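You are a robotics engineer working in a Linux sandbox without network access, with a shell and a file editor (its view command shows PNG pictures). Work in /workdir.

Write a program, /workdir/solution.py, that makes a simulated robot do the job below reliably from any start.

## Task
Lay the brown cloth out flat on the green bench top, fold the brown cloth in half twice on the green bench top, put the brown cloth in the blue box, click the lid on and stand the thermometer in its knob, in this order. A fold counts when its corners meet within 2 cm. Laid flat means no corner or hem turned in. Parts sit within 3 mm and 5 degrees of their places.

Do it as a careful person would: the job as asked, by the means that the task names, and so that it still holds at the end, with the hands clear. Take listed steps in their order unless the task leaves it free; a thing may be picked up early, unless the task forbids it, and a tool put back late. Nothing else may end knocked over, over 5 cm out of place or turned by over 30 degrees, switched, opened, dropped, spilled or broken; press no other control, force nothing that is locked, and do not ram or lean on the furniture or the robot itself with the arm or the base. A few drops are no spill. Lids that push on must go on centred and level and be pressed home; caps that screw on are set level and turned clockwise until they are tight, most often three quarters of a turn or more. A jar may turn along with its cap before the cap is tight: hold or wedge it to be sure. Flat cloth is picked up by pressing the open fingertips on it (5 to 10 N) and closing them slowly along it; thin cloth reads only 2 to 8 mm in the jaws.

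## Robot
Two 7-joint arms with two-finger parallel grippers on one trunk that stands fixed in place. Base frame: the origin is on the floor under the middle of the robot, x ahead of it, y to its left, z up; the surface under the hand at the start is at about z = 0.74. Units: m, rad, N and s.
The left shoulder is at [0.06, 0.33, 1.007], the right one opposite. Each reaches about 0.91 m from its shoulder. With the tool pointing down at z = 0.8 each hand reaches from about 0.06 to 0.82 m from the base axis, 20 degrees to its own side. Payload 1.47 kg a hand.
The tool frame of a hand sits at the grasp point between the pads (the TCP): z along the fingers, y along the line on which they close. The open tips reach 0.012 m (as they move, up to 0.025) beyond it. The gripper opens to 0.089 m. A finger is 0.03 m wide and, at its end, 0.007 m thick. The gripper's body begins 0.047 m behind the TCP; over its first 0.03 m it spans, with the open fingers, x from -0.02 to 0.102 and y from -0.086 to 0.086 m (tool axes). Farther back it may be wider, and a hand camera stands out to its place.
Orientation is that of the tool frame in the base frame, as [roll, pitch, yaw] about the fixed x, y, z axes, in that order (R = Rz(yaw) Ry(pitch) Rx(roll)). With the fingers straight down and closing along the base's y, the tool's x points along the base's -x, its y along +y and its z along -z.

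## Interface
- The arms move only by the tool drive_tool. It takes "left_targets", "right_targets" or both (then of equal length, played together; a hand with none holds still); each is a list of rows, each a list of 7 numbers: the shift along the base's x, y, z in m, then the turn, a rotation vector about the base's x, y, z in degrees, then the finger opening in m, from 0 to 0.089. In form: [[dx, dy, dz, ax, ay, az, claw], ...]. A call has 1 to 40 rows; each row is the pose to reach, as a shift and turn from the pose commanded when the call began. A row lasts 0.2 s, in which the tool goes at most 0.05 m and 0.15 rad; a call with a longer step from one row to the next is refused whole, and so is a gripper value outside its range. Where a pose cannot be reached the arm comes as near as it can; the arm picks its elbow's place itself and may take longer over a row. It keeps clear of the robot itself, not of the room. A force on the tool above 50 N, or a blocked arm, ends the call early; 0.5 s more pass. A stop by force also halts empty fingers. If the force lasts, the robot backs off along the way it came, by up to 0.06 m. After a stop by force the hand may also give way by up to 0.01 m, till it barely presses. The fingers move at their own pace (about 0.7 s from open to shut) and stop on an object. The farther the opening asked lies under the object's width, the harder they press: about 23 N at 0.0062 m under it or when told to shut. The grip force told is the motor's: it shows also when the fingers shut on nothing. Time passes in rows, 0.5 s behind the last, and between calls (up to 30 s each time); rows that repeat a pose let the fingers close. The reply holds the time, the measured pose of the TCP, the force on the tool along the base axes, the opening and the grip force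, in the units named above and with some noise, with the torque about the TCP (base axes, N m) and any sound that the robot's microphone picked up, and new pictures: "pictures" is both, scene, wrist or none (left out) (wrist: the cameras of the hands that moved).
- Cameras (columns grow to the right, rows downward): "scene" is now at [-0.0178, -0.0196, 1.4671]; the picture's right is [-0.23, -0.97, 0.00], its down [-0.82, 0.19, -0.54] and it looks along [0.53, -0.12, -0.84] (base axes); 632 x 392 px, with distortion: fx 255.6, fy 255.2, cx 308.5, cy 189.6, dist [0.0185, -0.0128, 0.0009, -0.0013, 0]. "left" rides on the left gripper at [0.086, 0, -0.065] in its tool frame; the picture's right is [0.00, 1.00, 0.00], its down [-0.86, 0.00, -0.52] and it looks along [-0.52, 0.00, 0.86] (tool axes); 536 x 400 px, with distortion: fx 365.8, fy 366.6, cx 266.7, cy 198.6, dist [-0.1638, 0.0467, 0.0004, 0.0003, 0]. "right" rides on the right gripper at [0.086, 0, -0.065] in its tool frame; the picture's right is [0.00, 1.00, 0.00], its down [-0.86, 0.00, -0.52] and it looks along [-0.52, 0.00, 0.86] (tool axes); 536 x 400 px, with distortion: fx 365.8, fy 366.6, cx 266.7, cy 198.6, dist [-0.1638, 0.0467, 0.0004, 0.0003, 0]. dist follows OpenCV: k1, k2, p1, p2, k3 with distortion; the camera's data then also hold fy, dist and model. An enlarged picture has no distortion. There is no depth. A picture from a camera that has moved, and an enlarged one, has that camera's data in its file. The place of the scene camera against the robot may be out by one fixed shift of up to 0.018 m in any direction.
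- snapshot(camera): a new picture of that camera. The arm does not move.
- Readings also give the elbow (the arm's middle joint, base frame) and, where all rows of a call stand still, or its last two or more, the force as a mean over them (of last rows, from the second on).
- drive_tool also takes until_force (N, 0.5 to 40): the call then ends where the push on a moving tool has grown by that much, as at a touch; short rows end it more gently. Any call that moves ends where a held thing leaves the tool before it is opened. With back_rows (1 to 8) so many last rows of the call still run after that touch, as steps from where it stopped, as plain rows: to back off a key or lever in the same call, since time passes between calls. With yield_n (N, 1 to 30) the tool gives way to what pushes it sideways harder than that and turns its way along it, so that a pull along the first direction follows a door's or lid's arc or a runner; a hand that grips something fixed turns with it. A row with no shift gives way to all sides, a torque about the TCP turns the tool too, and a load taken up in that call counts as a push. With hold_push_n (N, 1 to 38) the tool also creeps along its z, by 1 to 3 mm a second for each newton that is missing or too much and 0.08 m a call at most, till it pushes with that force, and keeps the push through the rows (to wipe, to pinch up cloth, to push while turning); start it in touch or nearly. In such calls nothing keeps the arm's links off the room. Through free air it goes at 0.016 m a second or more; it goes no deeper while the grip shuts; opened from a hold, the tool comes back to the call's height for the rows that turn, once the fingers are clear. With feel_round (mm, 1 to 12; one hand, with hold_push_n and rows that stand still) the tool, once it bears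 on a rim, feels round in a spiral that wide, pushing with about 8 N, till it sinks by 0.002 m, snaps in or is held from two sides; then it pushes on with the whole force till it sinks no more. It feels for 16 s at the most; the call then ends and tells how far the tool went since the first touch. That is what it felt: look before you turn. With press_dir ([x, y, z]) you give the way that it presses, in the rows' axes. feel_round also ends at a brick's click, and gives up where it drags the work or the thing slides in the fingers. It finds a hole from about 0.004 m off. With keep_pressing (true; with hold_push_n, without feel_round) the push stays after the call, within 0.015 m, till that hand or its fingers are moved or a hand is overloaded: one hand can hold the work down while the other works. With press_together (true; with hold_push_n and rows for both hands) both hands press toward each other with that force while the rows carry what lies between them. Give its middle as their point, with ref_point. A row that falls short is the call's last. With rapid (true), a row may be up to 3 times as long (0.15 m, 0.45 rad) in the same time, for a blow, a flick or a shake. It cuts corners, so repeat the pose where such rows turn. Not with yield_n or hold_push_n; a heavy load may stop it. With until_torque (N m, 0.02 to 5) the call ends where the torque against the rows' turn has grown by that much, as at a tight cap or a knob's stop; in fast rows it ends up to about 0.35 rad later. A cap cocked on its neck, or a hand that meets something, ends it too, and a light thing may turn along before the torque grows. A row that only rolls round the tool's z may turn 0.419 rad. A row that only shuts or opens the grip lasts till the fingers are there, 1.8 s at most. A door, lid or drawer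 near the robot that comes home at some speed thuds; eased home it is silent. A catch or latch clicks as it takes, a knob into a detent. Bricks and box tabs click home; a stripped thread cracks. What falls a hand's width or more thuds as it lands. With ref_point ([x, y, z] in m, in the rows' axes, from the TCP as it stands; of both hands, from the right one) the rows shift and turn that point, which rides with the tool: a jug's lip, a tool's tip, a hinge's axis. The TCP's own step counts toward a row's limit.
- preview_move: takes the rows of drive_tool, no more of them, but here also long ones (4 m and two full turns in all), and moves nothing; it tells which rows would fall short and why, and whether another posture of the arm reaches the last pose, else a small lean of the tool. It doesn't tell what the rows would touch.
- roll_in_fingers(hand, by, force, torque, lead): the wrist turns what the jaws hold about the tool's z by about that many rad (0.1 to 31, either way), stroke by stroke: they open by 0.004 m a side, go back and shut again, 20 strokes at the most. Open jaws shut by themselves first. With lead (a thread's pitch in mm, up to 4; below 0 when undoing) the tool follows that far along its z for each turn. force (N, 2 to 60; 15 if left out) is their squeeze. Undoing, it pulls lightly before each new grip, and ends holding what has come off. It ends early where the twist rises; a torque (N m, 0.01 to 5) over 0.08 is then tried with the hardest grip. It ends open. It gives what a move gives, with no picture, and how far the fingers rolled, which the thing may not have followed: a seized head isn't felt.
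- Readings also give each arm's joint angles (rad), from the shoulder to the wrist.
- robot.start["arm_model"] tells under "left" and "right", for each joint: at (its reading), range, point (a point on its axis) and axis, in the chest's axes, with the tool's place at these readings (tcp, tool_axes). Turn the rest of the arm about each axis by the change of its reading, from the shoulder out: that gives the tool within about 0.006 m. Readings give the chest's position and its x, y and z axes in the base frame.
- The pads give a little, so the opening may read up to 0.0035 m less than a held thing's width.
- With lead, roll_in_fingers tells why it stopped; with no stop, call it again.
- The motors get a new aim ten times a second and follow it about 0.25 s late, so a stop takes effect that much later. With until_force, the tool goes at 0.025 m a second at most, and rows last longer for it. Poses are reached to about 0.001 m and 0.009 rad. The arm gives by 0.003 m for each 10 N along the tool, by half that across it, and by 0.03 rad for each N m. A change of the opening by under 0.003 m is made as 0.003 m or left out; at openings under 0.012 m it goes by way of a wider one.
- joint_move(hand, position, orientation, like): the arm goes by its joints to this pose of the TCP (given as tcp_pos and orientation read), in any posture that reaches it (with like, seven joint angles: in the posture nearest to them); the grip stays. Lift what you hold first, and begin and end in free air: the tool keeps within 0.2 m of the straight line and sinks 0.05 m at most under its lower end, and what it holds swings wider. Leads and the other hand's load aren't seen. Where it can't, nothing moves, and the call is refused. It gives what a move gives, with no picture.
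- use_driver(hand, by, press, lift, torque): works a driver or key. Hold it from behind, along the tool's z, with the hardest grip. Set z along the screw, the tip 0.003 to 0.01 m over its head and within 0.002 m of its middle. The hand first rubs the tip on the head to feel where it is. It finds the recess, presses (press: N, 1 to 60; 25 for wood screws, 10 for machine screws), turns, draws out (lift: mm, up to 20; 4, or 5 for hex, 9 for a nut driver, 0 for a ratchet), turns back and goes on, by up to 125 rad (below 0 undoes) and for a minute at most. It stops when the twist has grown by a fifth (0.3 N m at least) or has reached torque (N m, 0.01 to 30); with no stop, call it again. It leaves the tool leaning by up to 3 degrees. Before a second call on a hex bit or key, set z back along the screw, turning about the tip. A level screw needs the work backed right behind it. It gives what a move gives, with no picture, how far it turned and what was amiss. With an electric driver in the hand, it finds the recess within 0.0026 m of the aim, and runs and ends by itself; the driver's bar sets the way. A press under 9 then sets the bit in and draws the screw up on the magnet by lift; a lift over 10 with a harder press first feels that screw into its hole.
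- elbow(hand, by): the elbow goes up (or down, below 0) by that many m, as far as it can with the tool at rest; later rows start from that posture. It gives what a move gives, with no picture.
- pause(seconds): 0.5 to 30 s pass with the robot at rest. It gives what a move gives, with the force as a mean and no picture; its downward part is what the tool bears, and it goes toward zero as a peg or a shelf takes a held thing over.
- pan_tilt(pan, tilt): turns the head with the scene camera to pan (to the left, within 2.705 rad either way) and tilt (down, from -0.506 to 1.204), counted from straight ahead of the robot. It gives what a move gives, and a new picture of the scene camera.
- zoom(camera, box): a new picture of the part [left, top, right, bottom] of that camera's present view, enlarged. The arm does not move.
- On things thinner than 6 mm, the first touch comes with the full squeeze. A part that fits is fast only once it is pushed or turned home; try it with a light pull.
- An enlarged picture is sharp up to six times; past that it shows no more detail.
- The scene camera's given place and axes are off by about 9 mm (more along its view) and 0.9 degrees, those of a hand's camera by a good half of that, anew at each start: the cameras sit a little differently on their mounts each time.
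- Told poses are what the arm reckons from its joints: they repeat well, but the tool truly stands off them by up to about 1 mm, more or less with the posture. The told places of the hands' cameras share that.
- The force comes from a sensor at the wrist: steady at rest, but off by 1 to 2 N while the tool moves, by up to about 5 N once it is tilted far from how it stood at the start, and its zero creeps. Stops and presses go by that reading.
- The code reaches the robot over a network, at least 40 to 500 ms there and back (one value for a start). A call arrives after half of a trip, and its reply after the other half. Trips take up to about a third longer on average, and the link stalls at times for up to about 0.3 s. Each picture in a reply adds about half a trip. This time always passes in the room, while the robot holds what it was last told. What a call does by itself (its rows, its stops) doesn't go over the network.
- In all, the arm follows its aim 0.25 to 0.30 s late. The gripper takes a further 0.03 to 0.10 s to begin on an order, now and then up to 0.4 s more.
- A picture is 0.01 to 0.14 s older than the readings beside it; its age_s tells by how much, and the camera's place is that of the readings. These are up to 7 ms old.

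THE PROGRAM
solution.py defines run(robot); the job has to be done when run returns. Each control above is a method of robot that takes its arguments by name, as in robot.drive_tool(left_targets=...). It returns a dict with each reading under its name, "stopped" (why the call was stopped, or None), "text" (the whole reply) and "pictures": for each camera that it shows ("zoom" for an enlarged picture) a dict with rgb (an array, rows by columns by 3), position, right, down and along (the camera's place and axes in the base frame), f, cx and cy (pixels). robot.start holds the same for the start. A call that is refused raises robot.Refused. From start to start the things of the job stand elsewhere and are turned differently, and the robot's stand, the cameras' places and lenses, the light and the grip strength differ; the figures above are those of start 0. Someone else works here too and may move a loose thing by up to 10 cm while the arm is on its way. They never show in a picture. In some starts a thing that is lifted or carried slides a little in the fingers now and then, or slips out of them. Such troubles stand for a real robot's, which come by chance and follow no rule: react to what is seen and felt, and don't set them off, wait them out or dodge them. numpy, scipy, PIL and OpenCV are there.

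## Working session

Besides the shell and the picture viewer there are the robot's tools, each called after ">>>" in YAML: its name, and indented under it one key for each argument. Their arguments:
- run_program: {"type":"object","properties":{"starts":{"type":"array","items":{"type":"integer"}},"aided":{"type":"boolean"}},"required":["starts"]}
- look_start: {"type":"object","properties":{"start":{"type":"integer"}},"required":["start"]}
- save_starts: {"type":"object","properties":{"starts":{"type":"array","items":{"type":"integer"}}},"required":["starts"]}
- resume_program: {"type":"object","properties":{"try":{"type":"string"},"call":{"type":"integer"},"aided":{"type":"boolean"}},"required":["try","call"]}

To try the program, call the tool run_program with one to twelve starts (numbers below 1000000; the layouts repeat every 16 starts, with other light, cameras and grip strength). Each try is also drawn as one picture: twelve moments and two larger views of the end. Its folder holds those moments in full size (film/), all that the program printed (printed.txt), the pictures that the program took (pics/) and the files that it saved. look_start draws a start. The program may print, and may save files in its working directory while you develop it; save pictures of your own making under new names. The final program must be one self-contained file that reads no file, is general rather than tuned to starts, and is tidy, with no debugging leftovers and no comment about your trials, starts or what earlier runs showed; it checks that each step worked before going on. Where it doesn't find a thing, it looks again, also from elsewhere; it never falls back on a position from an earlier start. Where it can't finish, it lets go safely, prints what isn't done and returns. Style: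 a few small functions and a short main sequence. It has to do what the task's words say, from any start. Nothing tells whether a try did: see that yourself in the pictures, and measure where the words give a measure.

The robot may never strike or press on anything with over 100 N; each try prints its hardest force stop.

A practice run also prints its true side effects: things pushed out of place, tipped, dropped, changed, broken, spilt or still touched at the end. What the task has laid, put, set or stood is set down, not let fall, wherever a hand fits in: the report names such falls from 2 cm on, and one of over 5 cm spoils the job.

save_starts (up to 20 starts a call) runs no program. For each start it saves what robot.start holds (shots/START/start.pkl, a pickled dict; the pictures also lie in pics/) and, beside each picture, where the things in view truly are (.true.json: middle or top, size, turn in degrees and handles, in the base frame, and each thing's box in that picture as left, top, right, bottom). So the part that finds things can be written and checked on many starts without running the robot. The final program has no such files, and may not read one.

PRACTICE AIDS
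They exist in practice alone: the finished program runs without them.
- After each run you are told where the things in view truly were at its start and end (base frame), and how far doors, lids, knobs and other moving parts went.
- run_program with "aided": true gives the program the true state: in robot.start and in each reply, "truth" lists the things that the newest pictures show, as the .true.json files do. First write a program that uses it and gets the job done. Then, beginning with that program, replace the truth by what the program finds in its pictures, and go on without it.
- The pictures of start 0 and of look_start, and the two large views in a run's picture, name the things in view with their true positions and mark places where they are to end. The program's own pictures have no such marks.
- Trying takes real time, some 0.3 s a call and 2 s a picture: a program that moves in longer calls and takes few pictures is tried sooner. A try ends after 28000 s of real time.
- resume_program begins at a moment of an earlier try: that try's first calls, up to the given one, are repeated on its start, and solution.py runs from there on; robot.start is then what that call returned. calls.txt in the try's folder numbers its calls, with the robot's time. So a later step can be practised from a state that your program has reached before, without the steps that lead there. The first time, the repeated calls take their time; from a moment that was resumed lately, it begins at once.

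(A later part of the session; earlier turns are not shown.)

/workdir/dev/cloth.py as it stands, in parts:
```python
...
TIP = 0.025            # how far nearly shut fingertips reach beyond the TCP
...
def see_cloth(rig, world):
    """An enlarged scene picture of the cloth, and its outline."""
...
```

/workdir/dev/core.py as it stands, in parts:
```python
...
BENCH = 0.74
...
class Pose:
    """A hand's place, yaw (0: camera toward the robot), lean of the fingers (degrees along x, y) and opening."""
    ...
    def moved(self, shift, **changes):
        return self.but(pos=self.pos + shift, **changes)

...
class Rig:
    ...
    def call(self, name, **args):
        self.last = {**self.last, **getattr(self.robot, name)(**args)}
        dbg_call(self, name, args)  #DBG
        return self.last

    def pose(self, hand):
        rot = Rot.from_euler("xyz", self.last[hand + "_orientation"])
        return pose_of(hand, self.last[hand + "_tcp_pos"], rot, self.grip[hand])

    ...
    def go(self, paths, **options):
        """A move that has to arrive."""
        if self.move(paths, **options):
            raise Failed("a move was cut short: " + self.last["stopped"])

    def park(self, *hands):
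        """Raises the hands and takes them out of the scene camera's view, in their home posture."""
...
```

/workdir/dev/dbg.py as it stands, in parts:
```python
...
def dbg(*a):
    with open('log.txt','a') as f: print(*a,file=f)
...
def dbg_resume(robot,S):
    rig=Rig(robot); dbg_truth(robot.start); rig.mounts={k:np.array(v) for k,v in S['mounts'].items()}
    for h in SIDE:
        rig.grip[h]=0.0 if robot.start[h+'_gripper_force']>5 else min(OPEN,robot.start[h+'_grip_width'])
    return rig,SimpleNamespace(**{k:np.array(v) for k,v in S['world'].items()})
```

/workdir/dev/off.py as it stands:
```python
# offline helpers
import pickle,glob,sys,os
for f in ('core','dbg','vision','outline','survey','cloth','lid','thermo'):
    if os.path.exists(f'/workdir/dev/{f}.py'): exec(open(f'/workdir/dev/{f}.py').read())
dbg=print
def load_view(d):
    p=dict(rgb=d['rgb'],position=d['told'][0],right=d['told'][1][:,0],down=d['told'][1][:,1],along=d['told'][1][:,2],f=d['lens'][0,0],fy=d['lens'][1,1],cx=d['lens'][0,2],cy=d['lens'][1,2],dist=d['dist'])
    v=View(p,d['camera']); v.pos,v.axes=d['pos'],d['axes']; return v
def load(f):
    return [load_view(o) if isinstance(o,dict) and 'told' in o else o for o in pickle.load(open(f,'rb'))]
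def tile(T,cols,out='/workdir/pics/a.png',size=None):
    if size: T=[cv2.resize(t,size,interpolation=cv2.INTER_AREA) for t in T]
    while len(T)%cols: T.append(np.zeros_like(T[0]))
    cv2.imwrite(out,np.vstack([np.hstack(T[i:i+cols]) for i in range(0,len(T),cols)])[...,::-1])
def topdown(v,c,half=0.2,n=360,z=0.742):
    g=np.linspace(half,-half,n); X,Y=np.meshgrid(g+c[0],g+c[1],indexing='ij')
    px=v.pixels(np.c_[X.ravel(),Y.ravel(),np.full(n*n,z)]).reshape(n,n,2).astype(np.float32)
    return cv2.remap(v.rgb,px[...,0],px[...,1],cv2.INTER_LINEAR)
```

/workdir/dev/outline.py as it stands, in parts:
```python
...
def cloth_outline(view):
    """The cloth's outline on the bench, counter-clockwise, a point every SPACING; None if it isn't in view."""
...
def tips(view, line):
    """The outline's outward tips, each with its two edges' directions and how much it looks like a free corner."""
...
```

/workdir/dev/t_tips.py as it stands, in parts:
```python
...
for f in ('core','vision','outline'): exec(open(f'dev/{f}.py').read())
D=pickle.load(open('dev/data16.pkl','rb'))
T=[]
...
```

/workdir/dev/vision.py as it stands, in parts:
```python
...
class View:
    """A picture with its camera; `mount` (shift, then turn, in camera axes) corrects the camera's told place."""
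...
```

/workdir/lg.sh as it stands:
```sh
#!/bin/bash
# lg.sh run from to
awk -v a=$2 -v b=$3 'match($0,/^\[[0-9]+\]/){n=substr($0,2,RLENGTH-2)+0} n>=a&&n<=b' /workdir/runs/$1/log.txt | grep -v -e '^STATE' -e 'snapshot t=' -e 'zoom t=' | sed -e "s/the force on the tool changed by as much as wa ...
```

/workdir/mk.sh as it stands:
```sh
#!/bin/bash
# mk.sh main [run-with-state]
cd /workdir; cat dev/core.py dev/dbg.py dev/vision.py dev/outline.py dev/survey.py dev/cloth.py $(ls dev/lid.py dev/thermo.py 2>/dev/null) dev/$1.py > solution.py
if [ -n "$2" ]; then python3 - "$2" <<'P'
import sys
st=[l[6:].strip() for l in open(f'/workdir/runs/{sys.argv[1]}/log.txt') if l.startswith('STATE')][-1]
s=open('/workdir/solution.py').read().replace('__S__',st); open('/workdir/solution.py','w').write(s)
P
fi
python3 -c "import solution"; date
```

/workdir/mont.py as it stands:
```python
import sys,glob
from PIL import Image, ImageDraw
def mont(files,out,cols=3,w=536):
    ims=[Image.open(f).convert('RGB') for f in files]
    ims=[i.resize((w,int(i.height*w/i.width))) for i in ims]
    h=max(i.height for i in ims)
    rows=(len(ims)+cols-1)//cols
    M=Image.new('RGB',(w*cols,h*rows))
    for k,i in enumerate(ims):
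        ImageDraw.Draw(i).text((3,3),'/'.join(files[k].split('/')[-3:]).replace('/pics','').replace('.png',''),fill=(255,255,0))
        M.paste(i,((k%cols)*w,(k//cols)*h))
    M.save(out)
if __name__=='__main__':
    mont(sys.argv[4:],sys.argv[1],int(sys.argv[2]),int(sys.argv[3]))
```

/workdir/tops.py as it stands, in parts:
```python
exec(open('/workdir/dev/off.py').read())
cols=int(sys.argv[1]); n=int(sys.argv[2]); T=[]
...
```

View /workdir/pics/a.png

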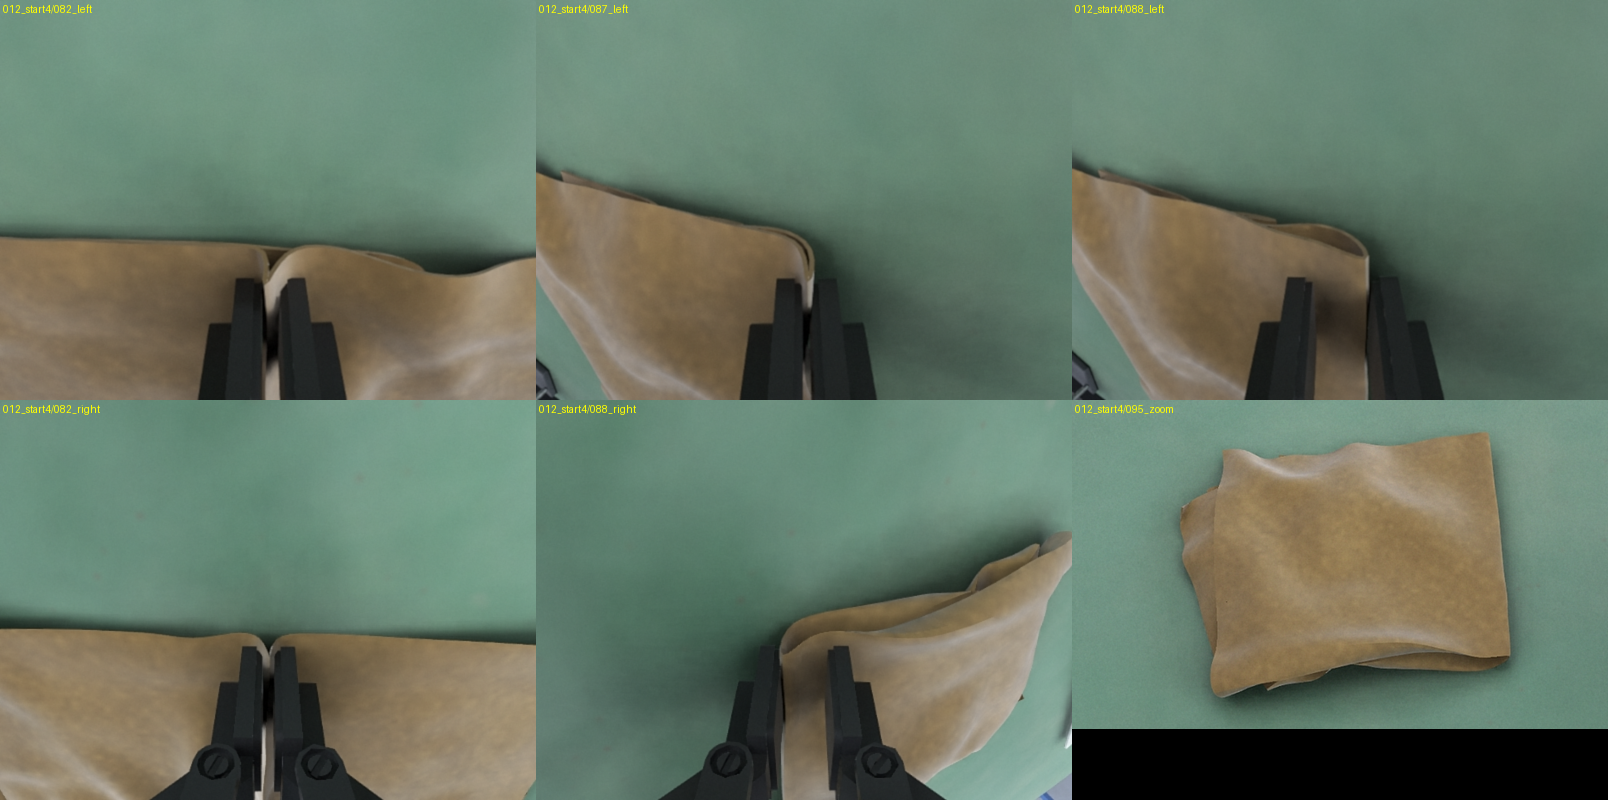

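```bash
cd /workdir && cat > dev/e7.py <<'E'

P={}
S=__S__
def trial(rig,hand,pose,force,shift=(0,0),n=8):
    h=hand; jaw=pose.grip
    dbg('TRIAL',h,pose.pos,pose.yaw,pose.lean,jaw,force,shift)
    rig.go({h:[pose.moved([0,0,0.08]),pose.moved([0,0,0.03])]})
    rig.go({h:pose.moved([0,0,0.005])},step=0.012)
    rig.call('drive_tool',hold_push_n=force,pictures='wrist',**{h+'_targets':[[0,0,0,0,0,0,jaw]]*7})
    rows=[[shift[0]*k,shift[1]*k,0,0,0,0,jaw*(1-k)] for k in list(np.linspace(0,1,n+1)[1:])+[1]]
    rig.call('drive_tool',hold_push_n=force,pictures='wrist',**{h+'_targets':rows})
    rig.grip[h]=0
    p=rig.pose(h)
    rig.go({h:p.moved([0,0,0.04])},step=0.015,rest=2,pictures='wrist')
    rig.go({h:p.moved([0,0,0.003])},step=0.015)
    rows=[[-shift[0]*k,-shift[1]*k,0,0,0,0,jaw*k] for k in [0,0]+list(np.linspace(0.3,1,6))]
    rig.call('drive_tool',hold_push_n=4,**{h+'_targets':rows}); rig.grip[h]=jaw
    rig.go({h:rig.pose(h).moved([0,0,0.06])},pictures='wrist')
def run(robot):
    rig,world=dbg_resume(robot,S)
    z=BENCH+TIP
    rig.go({'left':Pose([0.58,0.12,0.9],180)})
    trial(rig,'left',Pose([0.588,0.11,z],180,grip=0.06),15)
    rig.go({'left':Pose([0.58,0.25,0.95],150),'right':Pose([0.6,-0.11,0.9],-90)})
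    trial(rig,'right',Pose([0.607,-0.11,z],-90,lean=(-2,0),grip=0.046),7,shift=(-0.023,0))
    trial(rig,'right',Pose([0.607,-0.04,z],-90,lean=(0,0),grip=0.046),14,shift=(-0.023,0))
    trial(rig,'right',Pose([0.607,0.03,z],-90,lean=(-5,0),grip=0.046),7,shift=(-0.023,0))
    rig.park()
    view,line=see_cloth(rig,world)
    print('real',_time.time()-_T0)
E
./mk.sh e7 008_start4
```

```text
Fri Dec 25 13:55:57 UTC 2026
```

>>> resume_program:
  try: "011_start4"
  call: 55
  aided: true

```text
start 4: the program ran to its end; ended at 233 s after 37 calls; force stops 0; side effects: none; picture: runs/013_start4/film.png
truly, at the start (base frame, m): brown cloth middle [0.487, -0.034, 0.757], its own corners [[0.529, 0.016, 0.741], [0.589, -0.031, 0.741], [0.406, -0.157, 0.742], [0.424, 0.081, 0.742]], 33% lying open; green bench top top [0.6, 0.0, 0.74], turned -90.0 degrees; blue box top [0.47, -0.325, 0.798], turned -90.0 degrees; thermometer middle [0.302, 0.284, 0.768], turned 79.0 degrees; white lid middle [0.588, 0.375, 0.76], turned 116.0 degrees; thermometer stand middle [0.324, 0.321, 0.758], turned -111.0 degrees; blue box middle [0.47, -0.325, 0.791], turned -90.0 degrees
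truly, at the end (base frame, m): brown cloth middle [0.561, 0.017, 0.743], its own corners [[0.644, 0.168, 0.751], [0.634, -0.133, 0.741], [0.608, -0.135, 0.741], [0.632, 0.15, 0.745]], 47% lying open; green bench top top [0.6, 0.0, 0.74], turned -90.0 degrees; blue box top [0.465, -0.332, 0.798], turned -87.0 degrees; thermometer middle [0.302, 0.284, 0.768], turned 79.0 degrees; white lid middle [0.588, 0.375, 0.76], turned 116.0 degrees; blue box middle [0.465, -0.332, 0.791], turned -87.0 degrees; thermometer stand middle [0.324, 0.321, 0.758], turned -111.0 degrees
real 216.73264598846436
```

```bash
cd /workdir && ./lg.sh 013_start4 0 200 150 ; p=runs/013_start4/pics; python3 mont.py pics/a.png 4 380 $(ls $p/*.png | grep -v -e /000 -e scene -e zoom)
```

```text
[2] go  t=160.1 | l [0.5804,0.1202,0.9005] y180 l[0,0] F[-0.4,-0.5,0.2] w0.0888
TRIAL left [0.588 0.11  0.765] 180 [0. 0.] 0.06 15 (0,0)
[3] go<trial  t=161.6 | l [0.5872,0.1102,0.7946] y180 l[0,0] F[-0.3,-0.2,0.4] w0.0601
[4] go<trial  t=162.8 | l [0.5882,0.1099,0.7699] y180 l[0,0] F[-0.5,-0.5,-0.3] w0.0601
[5] trial  t=165.6 | l [0.5923,0.1084,0.7626] y180 l[1,0] F[-1.1,0.6,14.6] w0.0612
[6] trial  t=173.9 | l [0.5933,0.1099,0.7675] y181 l[1,0] F[-0.8,1.2,14.8] w0.0085
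[7] go<trial  t=175.7 | l [0.5879,0.1097,0.7963] y180 l[0,0] F[-0.6,-0.7,-0.4] w0.0032
[8] go<trial  t=176.8 | l [0.5933,0.1097,0.7716] y181 l[1,0] F[-0.9,-0.1,0.2] w0.0032
[9] trial  t=180.3 | l [0.5935,0.1101,0.7638] y181 l[1,0] F[-1.0,-0.4,2.4] w0.0601
[10] go<trial  t=181.4 | l [0.5935,0.1102,0.8219] y181 l[1,0] F[-0.9,-0.3,-0.6] w0.0601
[11] go  t=185.3 | l [0.5798,0.2492,0.9503] y150 l[0,0] F[-0.3,-0.1,-0.4] w0.0868 | r [0.5994,-0.1108,0.9007] y-90 l[0,0] F[-0.4,-0.3,-0.4] w0.0888
TRIAL right [ 0.607 -0.11   0.765] -90 [-2.  0.] 0.046 7 (-0.023,0)
[12] go<trial  t=187.6 | r [0.6074,-0.1096,0.7939] y-90 l[-2,0] F[-0.5,-0.5,0.1] w0.0464
[13] go<trial  t=188.7 | r [0.6069,-0.1097,0.77] y-90 l[-2,0] F[-0.4,-0.4,0.1] w0.0464
[14] trial  t=190.7 | r [0.608,-0.1092,0.7645] y-90 l[-2,0] F[-1.7,-0.4,7.1] w0.0468
[15] trial  t=193.3 | r [0.5867,-0.1093,0.7666] y-90 l[-2,0] F[1.2,-0.4,6.2] w0.0068
[16] go<trial  t=195.0 | r [0.5835,-0.1099,0.8016] y-90 l[-2,0] F[-0.5,-0.4,-0.2] w0.0064
[17] go<trial  t=196.5 | r [0.5866,-0.109,0.7698] y-90 l[-2,0] F[-0.4,-0.5,0.0] w0.0064
[18] trial  t=198.8 | r [0.6091,-0.1092,0.7646] y-90 l[-2,0] F[-1.3,-0.6,2.4] w0.0456
[19] go<trial  t=200.0 | r [0.6093,-0.1093,0.824] y-90 l[-2,0] F[-0.5,-0.5,0.0] w0.0456
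TRIAL right [ 0.607 -0.04   0.765] -90 [0. 0.] 0.046 14 (-0.023,0)
[20] go<trial  t=201.6 | r [0.608,-0.0404,0.795] y-90 l[0,0] F[-0.6,-0.4,0.2] w0.0456
[21] go<trial  t=202.8 | r [0.6063,-0.04,0.7694] y-90 l[0,0] F[-0.6,-0.6,-0.2] w0.0456
[22] trial  t=204.9 | r [0.6085,-0.0376,0.7629] y-90 l[0,0] F[-2.7,-1.0,11.7] w0.0468
[23] trial  t=207.5 | r [0.5898,-0.0377,0.7662] y-90 l[1,1] F[2.8,-0.6,15.6] w0.0036
[24] go<trial  t=209.2 | r [0.5828,-0.0392,0.7926] y-90 l[0,0] F[-0.7,-0.6,-0.4] w0.0036
[25] go<trial  t=210.4 | r [0.5895,-0.0378,0.7698] y-90 l[1,0] F[-0.7,-0.6,0.9] w0.0036
[26] trial  t=212.6 | r [0.6129,-0.0377,0.7656] y-90 l[1,1] F[-1.4,-0.5,3.5] w0.0464
[27] go<trial  t=213.7 | r [0.6126,-0.039,0.8234] y-90 l[1,0] F[-0.5,-0.5,-0.3] w0.046
TRIAL right [0.607 0.03  0.765] -90 [-5.  0.] 0.046 7 (-0.023,0)
[28] go<trial  t=215.4 | r [0.6077,0.0308,0.7957] y-90 l[-5,0] F[-0.5,-0.5,-0.3] w0.046
[29] go<trial  t=216.7 | r [0.6069,0.0304,0.7701] y-90 l[-5,0] F[-0.5,-0.5,-0.3] w0.046
[30] trial  t=218.8 | r [0.6078,0.0302,0.7642] y-90 l[-4,0] F[0.9,-0.5,4.9] w0.0468
[31] trial  t=221.3 | r [0.586,0.0305,0.7664] y-90 l[-5,0] F[1.1,-0.3,6.1] w0.0052
[32] go<trial  t=223.1 | r [0.5832,0.0302,0.8017] y-90 l[-5,0] F[-0.3,-0.6,-0.3] w0.0048
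[33] go<trial  t=224.4 | r [0.5854,0.0304,0.7689] y-90 l[-5,0] F[-0.5,-0.4,0.1] w0.0048
[34] trial  t=226.7 | r [0.6087,0.0304,0.7652] y-90 l[-4,0] F[-0.9,-0.2,2.3] w0.0468
[35] go<trial  t=227.8 | r [0.608,0.0299,0.8235] y-90 l[-5,0] F[-0.5,-0.4,-0.3] w0.0464
[36] park  t=232.3 | l [0.3504,0.4406,1.1006] y90 l[0,0] F[-0.5,-0.6,-0.5] w0.0872 q[0.4,-0.7,-0.5,2.2,-0.3,1.6,-1.6] | r [0.3503,-0.4397,1.0995] y-90
   TRUE cloth  [[0.644,0.168,0.751],[0.634,-0.133,0.741],[0.608,-0.135,0.741],[0.632,0.15,0.745]] 0.47 0.758
```

View /workdir/pics/a.png

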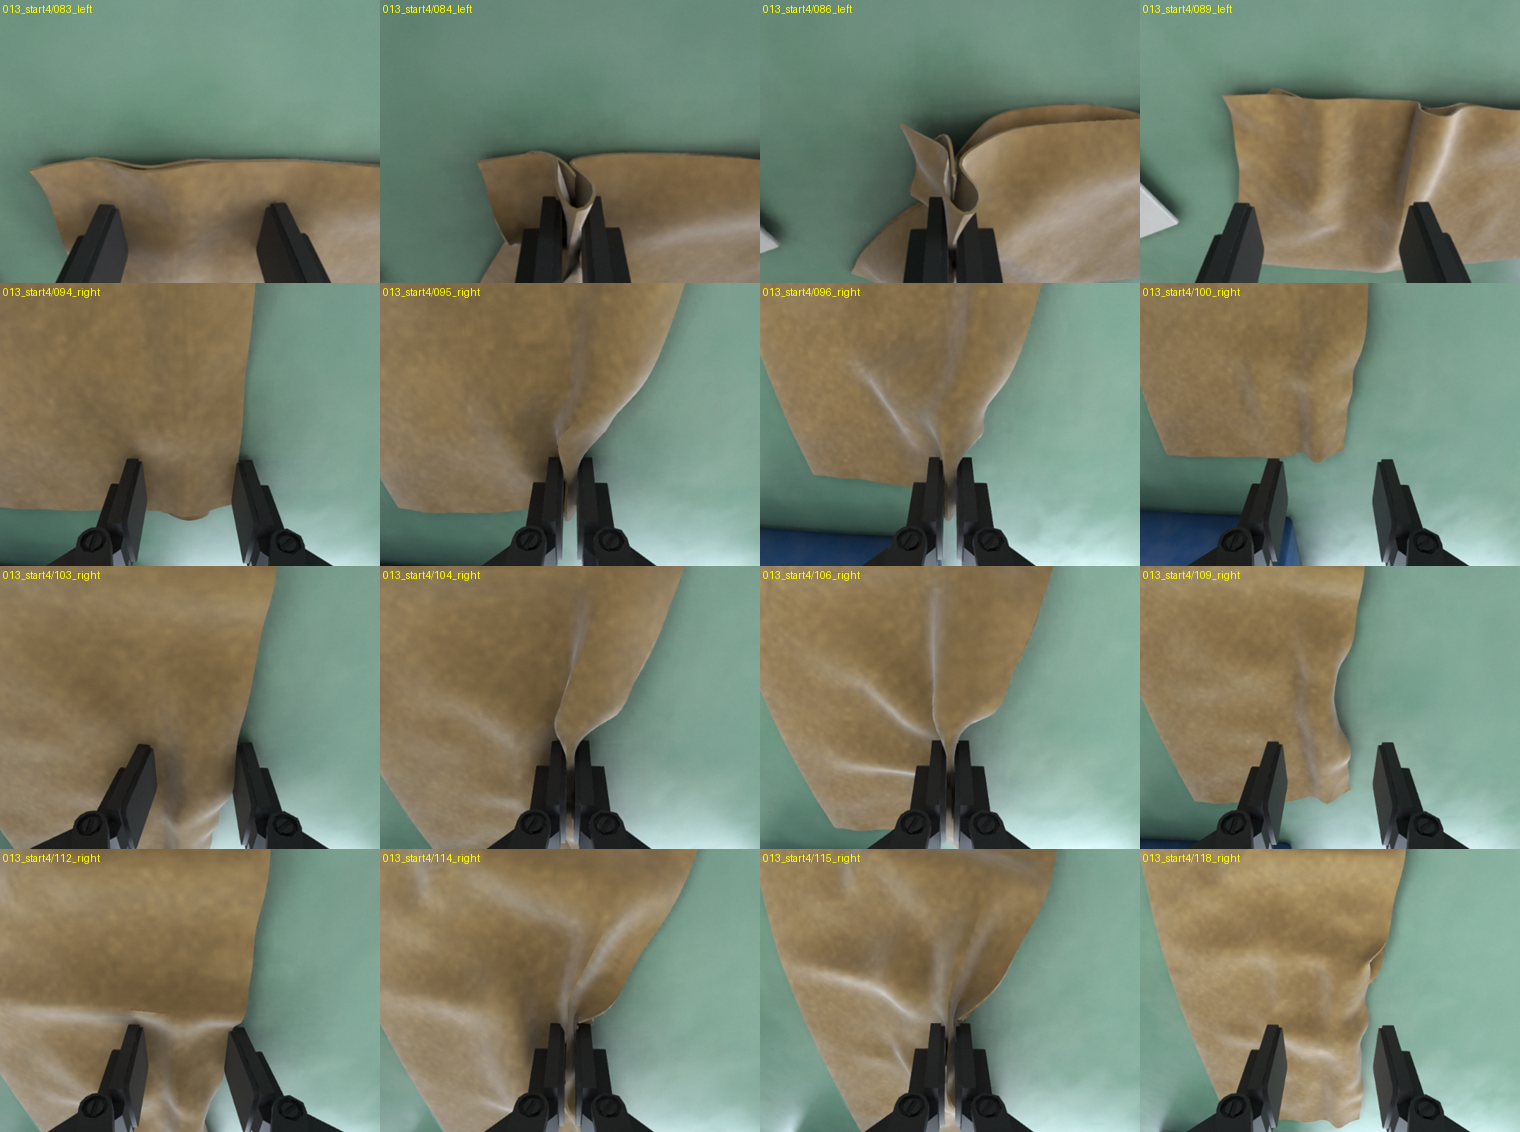

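```bash
cd /workdir && python3 - <<'E'
s=open('dev/e7.py').read()
a=s.index("    rig.go({'left':Pose([0.58,0.12"); b=s.index("    rig.park()")
s=s[:a]+'''    rig.go({'left':Pose([0.58,0.0,0.9],180)})
    for y,jaw,f in ((0.01,0.045,10),(-0.06,0.036,18),(0.075,0.06,9),(-0.115,0.036,10)):
        trial(rig,'left',Pose([0.59,y,z],180,grip=jaw),f)
'''+s[b:]
s=s.replace("    rig.call('drive_tool',hold_push_n=force,pictures='wrist',**{h+'_targets':[[","    rig.call('drive_tool',hold_push_n=force,**{h+'_targets':[[")
open('dev/e7.py','w').write(s)
E
./mk.sh e7 008_start4
```

```text
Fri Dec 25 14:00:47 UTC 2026
```

>>> resume_program:
  try: "011_start4"
  call: 55
  aided: true

```text
start 4: the program ran to its end; ended at 232 s after 36 calls; force stops 0; side effects: none; picture: runs/014_start4/film.png
truly, at the start (base frame, m): brown cloth middle [0.487, -0.034, 0.757], its own corners [[0.529, 0.016, 0.741], [0.589, -0.031, 0.741], [0.406, -0.157, 0.742], [0.424, 0.081, 0.742]], 33% lying open; green bench top top [0.6, 0.0, 0.74], turned -90.0 degrees; blue box top [0.47, -0.325, 0.798], turned -90.0 degrees; thermometer middle [0.302, 0.284, 0.768], turned 79.0 degrees; white lid middle [0.588, 0.375, 0.76], turned 116.0 degrees; thermometer stand middle [0.324, 0.321, 0.758], turned -111.0 degrees; blue box middle [0.47, -0.325, 0.791], turned -90.0 degrees
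truly, at the end (base frame, m): brown cloth middle [0.567, 0.003, 0.743], its own corners [[0.656, 0.137, 0.75], [0.646, -0.144, 0.741], [0.621, -0.152, 0.741], [0.638, 0.146, 0.75]], 48% lying open; green bench top top [0.6, 0.0, 0.74], turned -90.0 degrees; blue box top [0.465, -0.332, 0.798], turned -87.0 degrees; thermometer middle [0.302, 0.284, 0.768], turned 79.0 degrees; white lid middle [0.588, 0.375, 0.76], turned 116.0 degrees; blue box middle [0.465, -0.332, 0.791], turned -87.0 degrees; thermometer stand middle [0.324, 0.321, 0.758], turned -111.0 degrees
real 210.9160816669464
```

```bash
cd /workdir && ./lg.sh 014_start4 0 200 150 | grep -e TRIAL -e 'w0.00' ; p=runs/014_start4/pics; python3 mont.py pics/a.png 3 400 $(ls $p/*.png | grep -v -e /000 -e scene -e zoom)
```

```text
TRIAL left [0.59  0.01  0.765] 180 [0. 0.] 0.045 10 (0,0)
TRIAL left [ 0.59  -0.06   0.765] 180 [0. 0.] 0.036 18 (0,0)
[14] trial  t=186.9 | l [0.5946,-0.0632,0.7674] y180 l[2,-1] F[-1.6,0.6,18.7] w0.004
[15] go<trial  t=188.7 | l [0.5895,-0.0595,0.7906] y180 l[0,0] F[-0.9,-0.3,-0.2] w0.0023
[16] go<trial  t=189.8 | l [0.5945,-0.0634,0.7703] y180 l[1,-1] F[-0.7,-0.3,-0.3] w0.0023
TRIAL left [0.59  0.075 0.765] 180 [0. 0.] 0.06 9 (0,0)
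[22] trial  t=201.5 | l [0.5939,0.0742,0.7672] y180 l[0,0] F[-0.8,0.0,8.9] w0.0096
[23] go<trial  t=203.3 | l [0.5904,0.0752,0.8003] y180 l[0,0] F[-0.6,-0.1,-0.7] w0.0092
[24] go<trial  t=204.6 | l [0.5939,0.0742,0.7703] y180 l[0,0] F[-0.9,-0.2,0.3] w0.0092
TRIAL left [ 0.59  -0.115  0.765] 180 [0. 0.] 0.036 10 (0,0)
[30] trial  t=219.3 | l [0.5915,-0.1187,0.7672] y180 l[0,0] F[-1.3,-0.6,10.4] w0.0023
[31] go<trial  t=221.0 | l [0.5896,-0.1149,0.7973] y180 l[0,0] F[-0.4,-0.1,-0.6] w0.0023
[32] go<trial  t=222.2 | l [0.5916,-0.1189,0.7705] y180 l[1,0] F[-0.3,-0.6,0.4] w0.0023
```

View /workdir/pics/a.png

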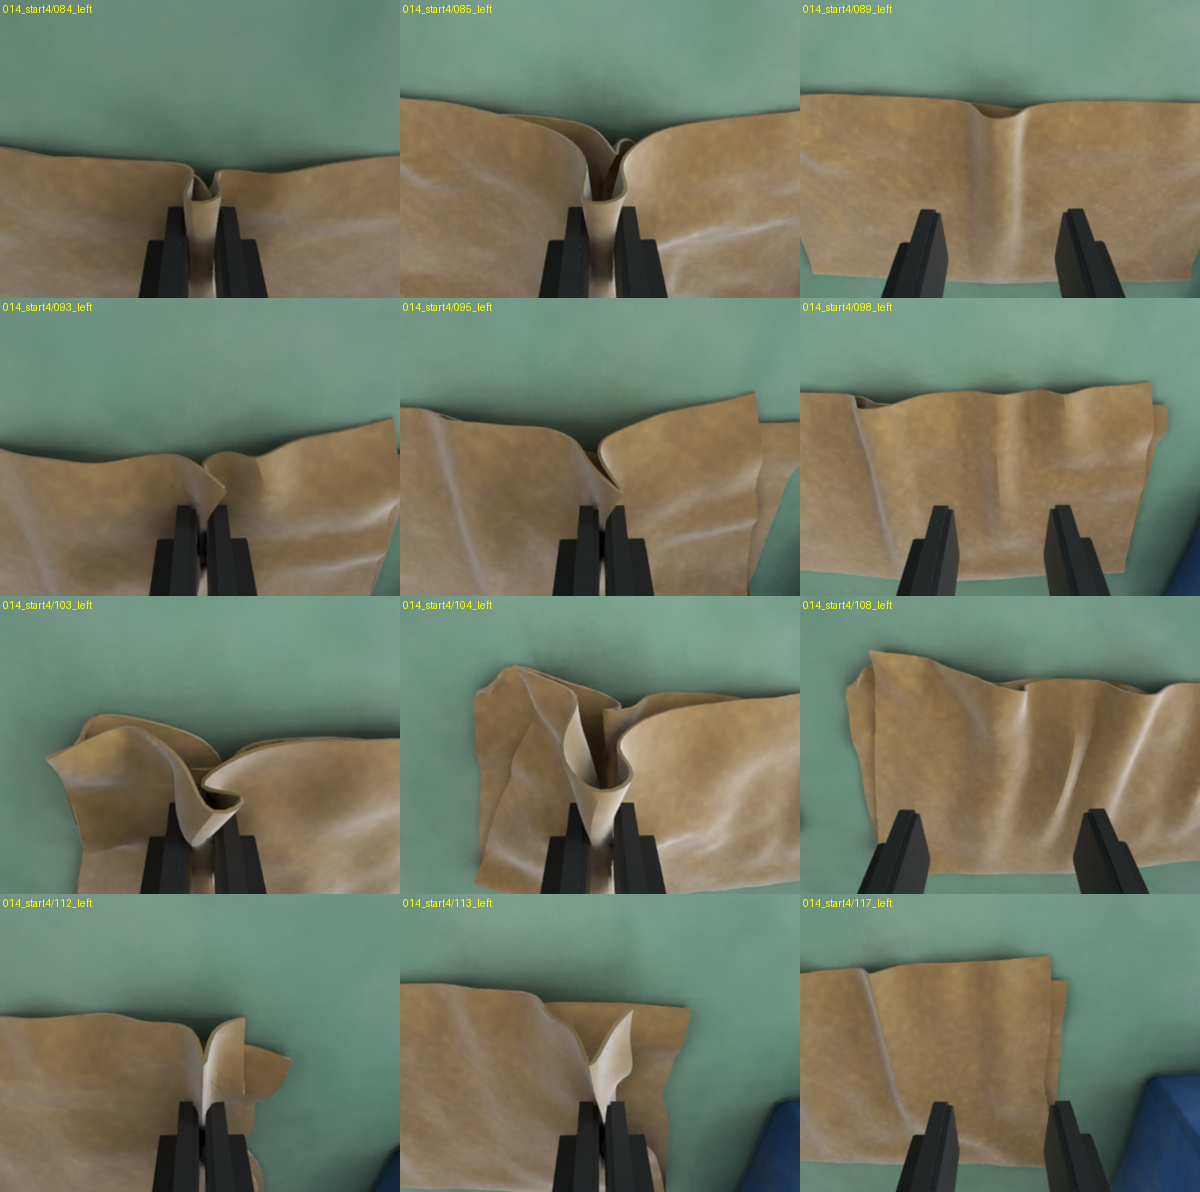

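```bash
cd /workdir && cat > /tmp/v.py <<'E'
import json,glob,numpy as np
for s in range(16):
    T={}
    for f in glob.glob(f'shots/{s}/pics/*.true.json'):
        d=json.load(open(f)); d=d if isinstance(d,list) else d.get('things',d)
        for t in d: T.setdefault(t['name']+('T' if 'top' in t else ''),t)
    g=lambda n:(np.round(T[n].get('centre',T[n].get('top')),3).tolist(),T[n].get('yaw_deg',T[n].get('turn',T[n].get('yaw')))) if n in T else None
    if s==0: print({k:list(v) for k,v in T.items()})
    print(s,'bench',g('green bench topT')[0][:2],'box',g('blue box'),'lid',g('white lid'),'st',g('thermometer stand'),'th',g('thermometer')[0],'cl',g('brown cloth')[0][:2])
E
python3 /tmp/v.py; grep -h 'TRUE cloth' runs/00[78]_*/log.txt | awk '$(NF-1)>0.9' | cut -c1-160
```

```text
{'brown cloth': ['name', 'centre', 'corners', 'top_z', 'own_corners', 'lies_open', 'box'], 'green bench topT': ['name', 'top', 'size', 'yaw'], 'blue boxT': ['name', 'top', 'size', 'yaw'], 'thermometer': ['name', 'centre', 'size', 'yaw', 'tilt', 'foot_top_z', 'box'], 'white lid': ['name', 'centre', 'size', 'yaw', 'tilt', 'foot_top_z', 'box'], 'blue box': ['name', 'centre', 'size', 'yaw', 'tilt', 'foot_top_z', 'box'], 'thermometer stand': ['name', 'centre', 'size', 'yaw', 'tilt', 'foot_top_z', 'box']}
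0 bench [0.6, -0.1] box ([0.47, -0.425, 0.791], -90.0) lid ([0.599, 0.144, 0.76], 70.0) st ([0.33, 0.225, 0.758], -90.0) th [0.311, 0.16, 0.76] cl [0.44, -0.105]
1 bench [0.65, 0.05] box ([0.52, -0.275, 0.791], -90.0) lid ([0.706, 0.415, 0.76], -58.0) st ([0.386, 0.375, 0.758], -94.0) th [0.434, 0.282, 0.76] cl [0.533, 0.068]
2 bench [0.7, 0.05] box ([0.57, -0.275, 0.791], -90.0) lid ([0.756, 0.336, 0.76], 8.0) st ([0.43, 0.375, 0.758], -90.0) th [0.541, 0.241, 0.76] cl [0.513, -0.011]
3 bench [0.65, 0.05] box ([0.52, -0.275, 0.791], -90.0) lid ([0.707, 0.322, 0.76], 110.0) st ([0.38, 0.375, 0.758], -90.0) th [0.421, 0.217, 0.76] cl [0.485, 0.02]
4 bench [0.6, 0.0] box ([0.47, -0.325, 0.791], -90.0) lid ([0.588, 0.375, 0.76], 116.0) st ([0.324, 0.321, 0.758], -111.0) th [0.302, 0.284, 0.768] cl [0.487, -0.034]
5 bench [0.6, 0.0] box ([0.47, -0.325, 0.791], -90.0) lid ([0.54, 0.387, 0.76], 111.0) st ([0.309, 0.218, 0.758], -95.0) th [0.325, 0.114, 0.76] cl [0.443, -0.038]
6 bench [0.65, 0.05] box ([0.52, -0.275, 0.791], -90.0) lid ([0.773, 0.264, 0.76], -107.0) st ([0.38, 0.375, 0.758], -90.0) th [0.492, 0.308, 0.76] cl [0.515, 0.082]
7 bench [0.6, 0.05] box ([0.47, -0.275, 0.791], -90.0) lid ([0.652, 0.374, 0.76], 45.0) st ([0.341, 0.375, 0.758], -81.0) th [0.291, 0.289, 0.76] cl [0.442, 0.07]
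8 bench [0.55, 0.05] box ([0.42, -0.275, 0.791], -90.0) lid ([0.584, 0.379, 0.76], -17.0) st ([0.28, 0.375, 0.758], -90.0) th [0.298, 0.465, 0.76] cl [0.397, 0.034]
9 bench [0.6, 0.05] box ([0.47, -0.275, 0.791], -90.0) lid ([0.626, 0.288, 0.76], 164.0) st ([0.372, 0.415, 0.758], -94.0) th [0.362, 0.386, 0.768] cl [0.428, 0.004]
10 bench [0.65, 0.05] box ([0.52, -0.275, 0.791], -90.0) lid ([0.701, 0.223, 0.76], 80.0) st ([0.38, 0.375, 0.758], -90.0) th [0.445, 0.469, 0.76] cl [0.505, 0.051]
11 bench [0.7, 0.0] box ([0.57, -0.325, 0.791], -90.0) lid ([0.677, 0.335, 0.76], 147.0) st ([0.43, 0.325, 0.758], -90.0) th [0.431, 0.18, 0.76] cl [0.58, 0.005]
12 bench [0.7, 0.05] box ([0.57, -0.275, 0.791], -90.0) lid ([0.755, 0.235, 0.76], -170.0) st ([0.43, 0.375, 0.758], -90.0) th [0.478, 0.463, 0.76] cl [0.55, 0.034]
13 bench [0.55, 0.0] box ([0.42, -0.325, 0.791], -90.0) lid ([0.499, 0.33, 0.76], -118.0) st ([0.28, 0.325, 0.758], -90.0) th [0.254, 0.176, 0.76] cl [0.411, 0.014]
14 bench [0.6, 0.0] box ([0.47, -0.325, 0.791], -90.0) lid ([0.605, 0.237, 0.76], -66.0) st ([0.33, 0.325, 0.758], -90.0) th [0.366, 0.473, 0.76] cl [0.406, -0.054]
15 bench [0.65, -0.05] box ([0.52, -0.375, 0.791], -90.0) lid ([0.672, 0.248, 0.76], 156.0) st None th [0.334, 0.334, 0.752] cl [0.506, -0.069]
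   TRUE cloth  [[0.264, 0.189, 0.78], [0.231, -0.111, 0.741], [0.55, -0.121, 0.741], [0.539, 0.195, 0.754]] 0.95 0.78
   TRUE cloth  [[0.689, 0.186, 0.741], [0.687, -0.138, 0.742], [0.377, -0.148, 0.751], [0.371, 0.162, 0.741]] 0.98 0.753
   TRUE cloth  [[0.669, 0.187, 0.741], [0.664, -0.127, 0.749], [0.347, -0.116, 0.741], [0.348, 0.174, 0.741]] 0.96 0.754
```

```bash
cd /workdir && cat > /tmp/v.py <<'E'
exec(open('/workdir/dev/off.py').read())
D=pickle.load(open('dev/data16.pkl','rb')); print(type(D), list(D[0].keys()) if 0 in D else D.keys())
T=[]
for s in range(16):
    d=D[s]; p=d['zcloth']; v=View(p,'scene') if 'position' in p else load_view(p)
    line=cloth_outline(v); c=(line.min(0)+line.max(0))/2; half=0.135; n=330
    im=topdown(v,c,half,n); px=lambda P:(int((c[1]+half-P[1])/(2*half)*n),int((c[0]+half-P[0])/(2*half)*n))
    for t in tips(v,line):
        cv2.circle(im,px(t.pos),3,(255,255,0),-1); cv2.putText(im,'%.1f'%t.doubt,px(t.pos),0,0.45,(255,255,255),1)
    cv2.putText(im,str(s),(3,14),0,0.5,(255,255,0),1); T.append(im)
tile(T,4)
E
python3 /tmp/v.py
```

```text
Traceback (most recent call last):
  File "/tmp/v.py", line 2, in <module>
    D=pickle.load(open('dev/data16.pkl','rb')); print(type(D), list(D[0].keys()) if 0 in D else D.keys())
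                                                                                                ^^^^^^
AttributeError: 'list' object has no attribute 'keys'
```

View /workdir/pics/a.png

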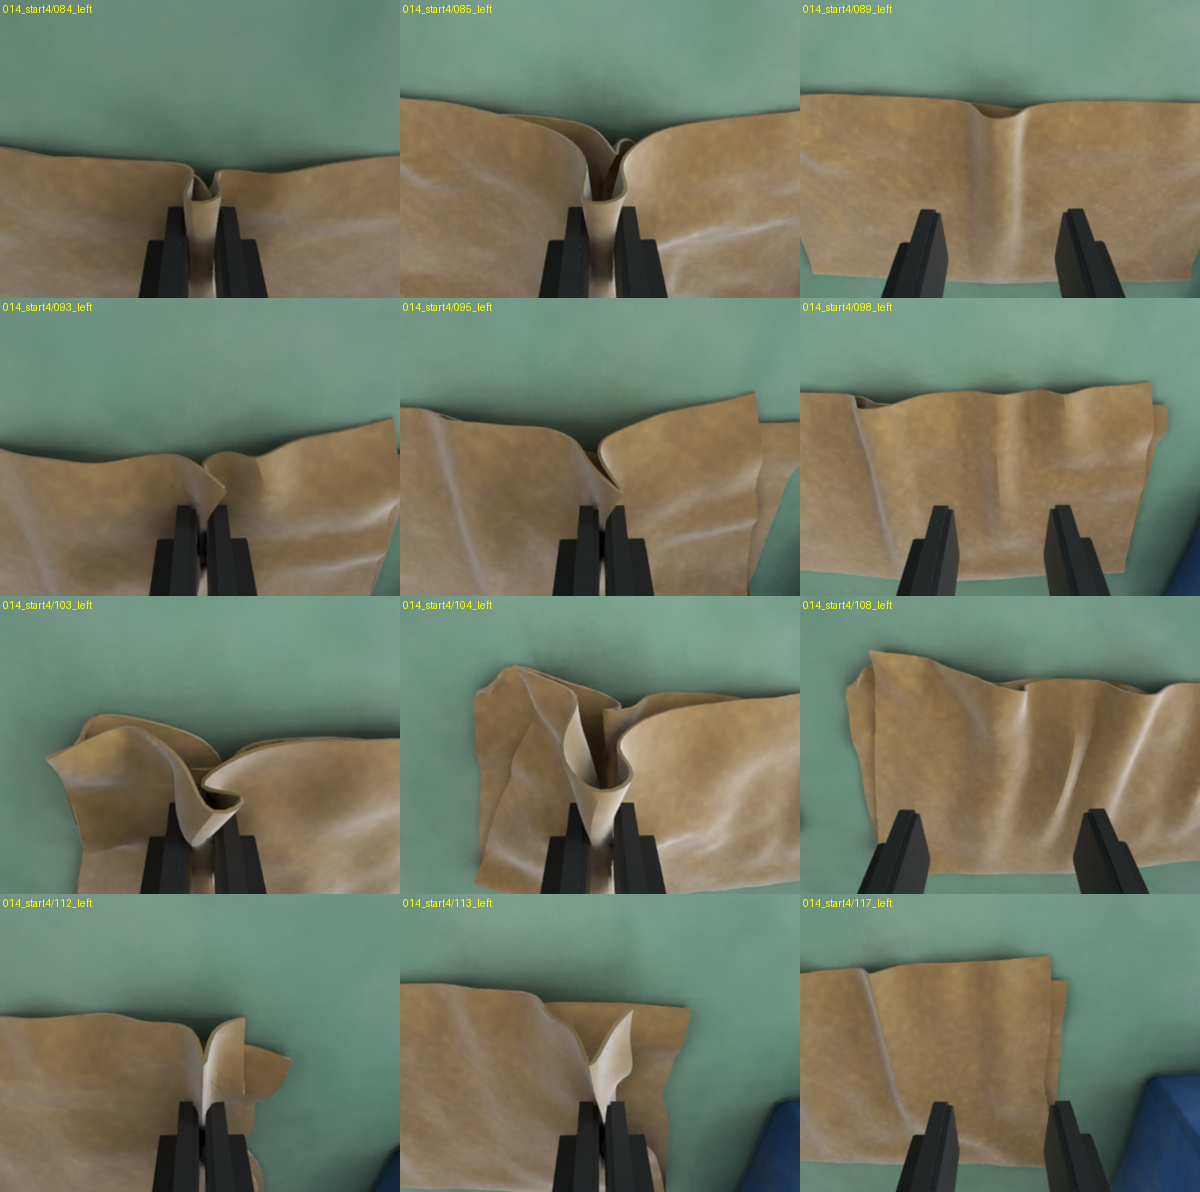

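```bash
cd /workdir && sed -i 's/; print(type(D).*$//' /tmp/v.py && rm pics/a.png && python3 /tmp/v.py
```

```text
(no output)
```

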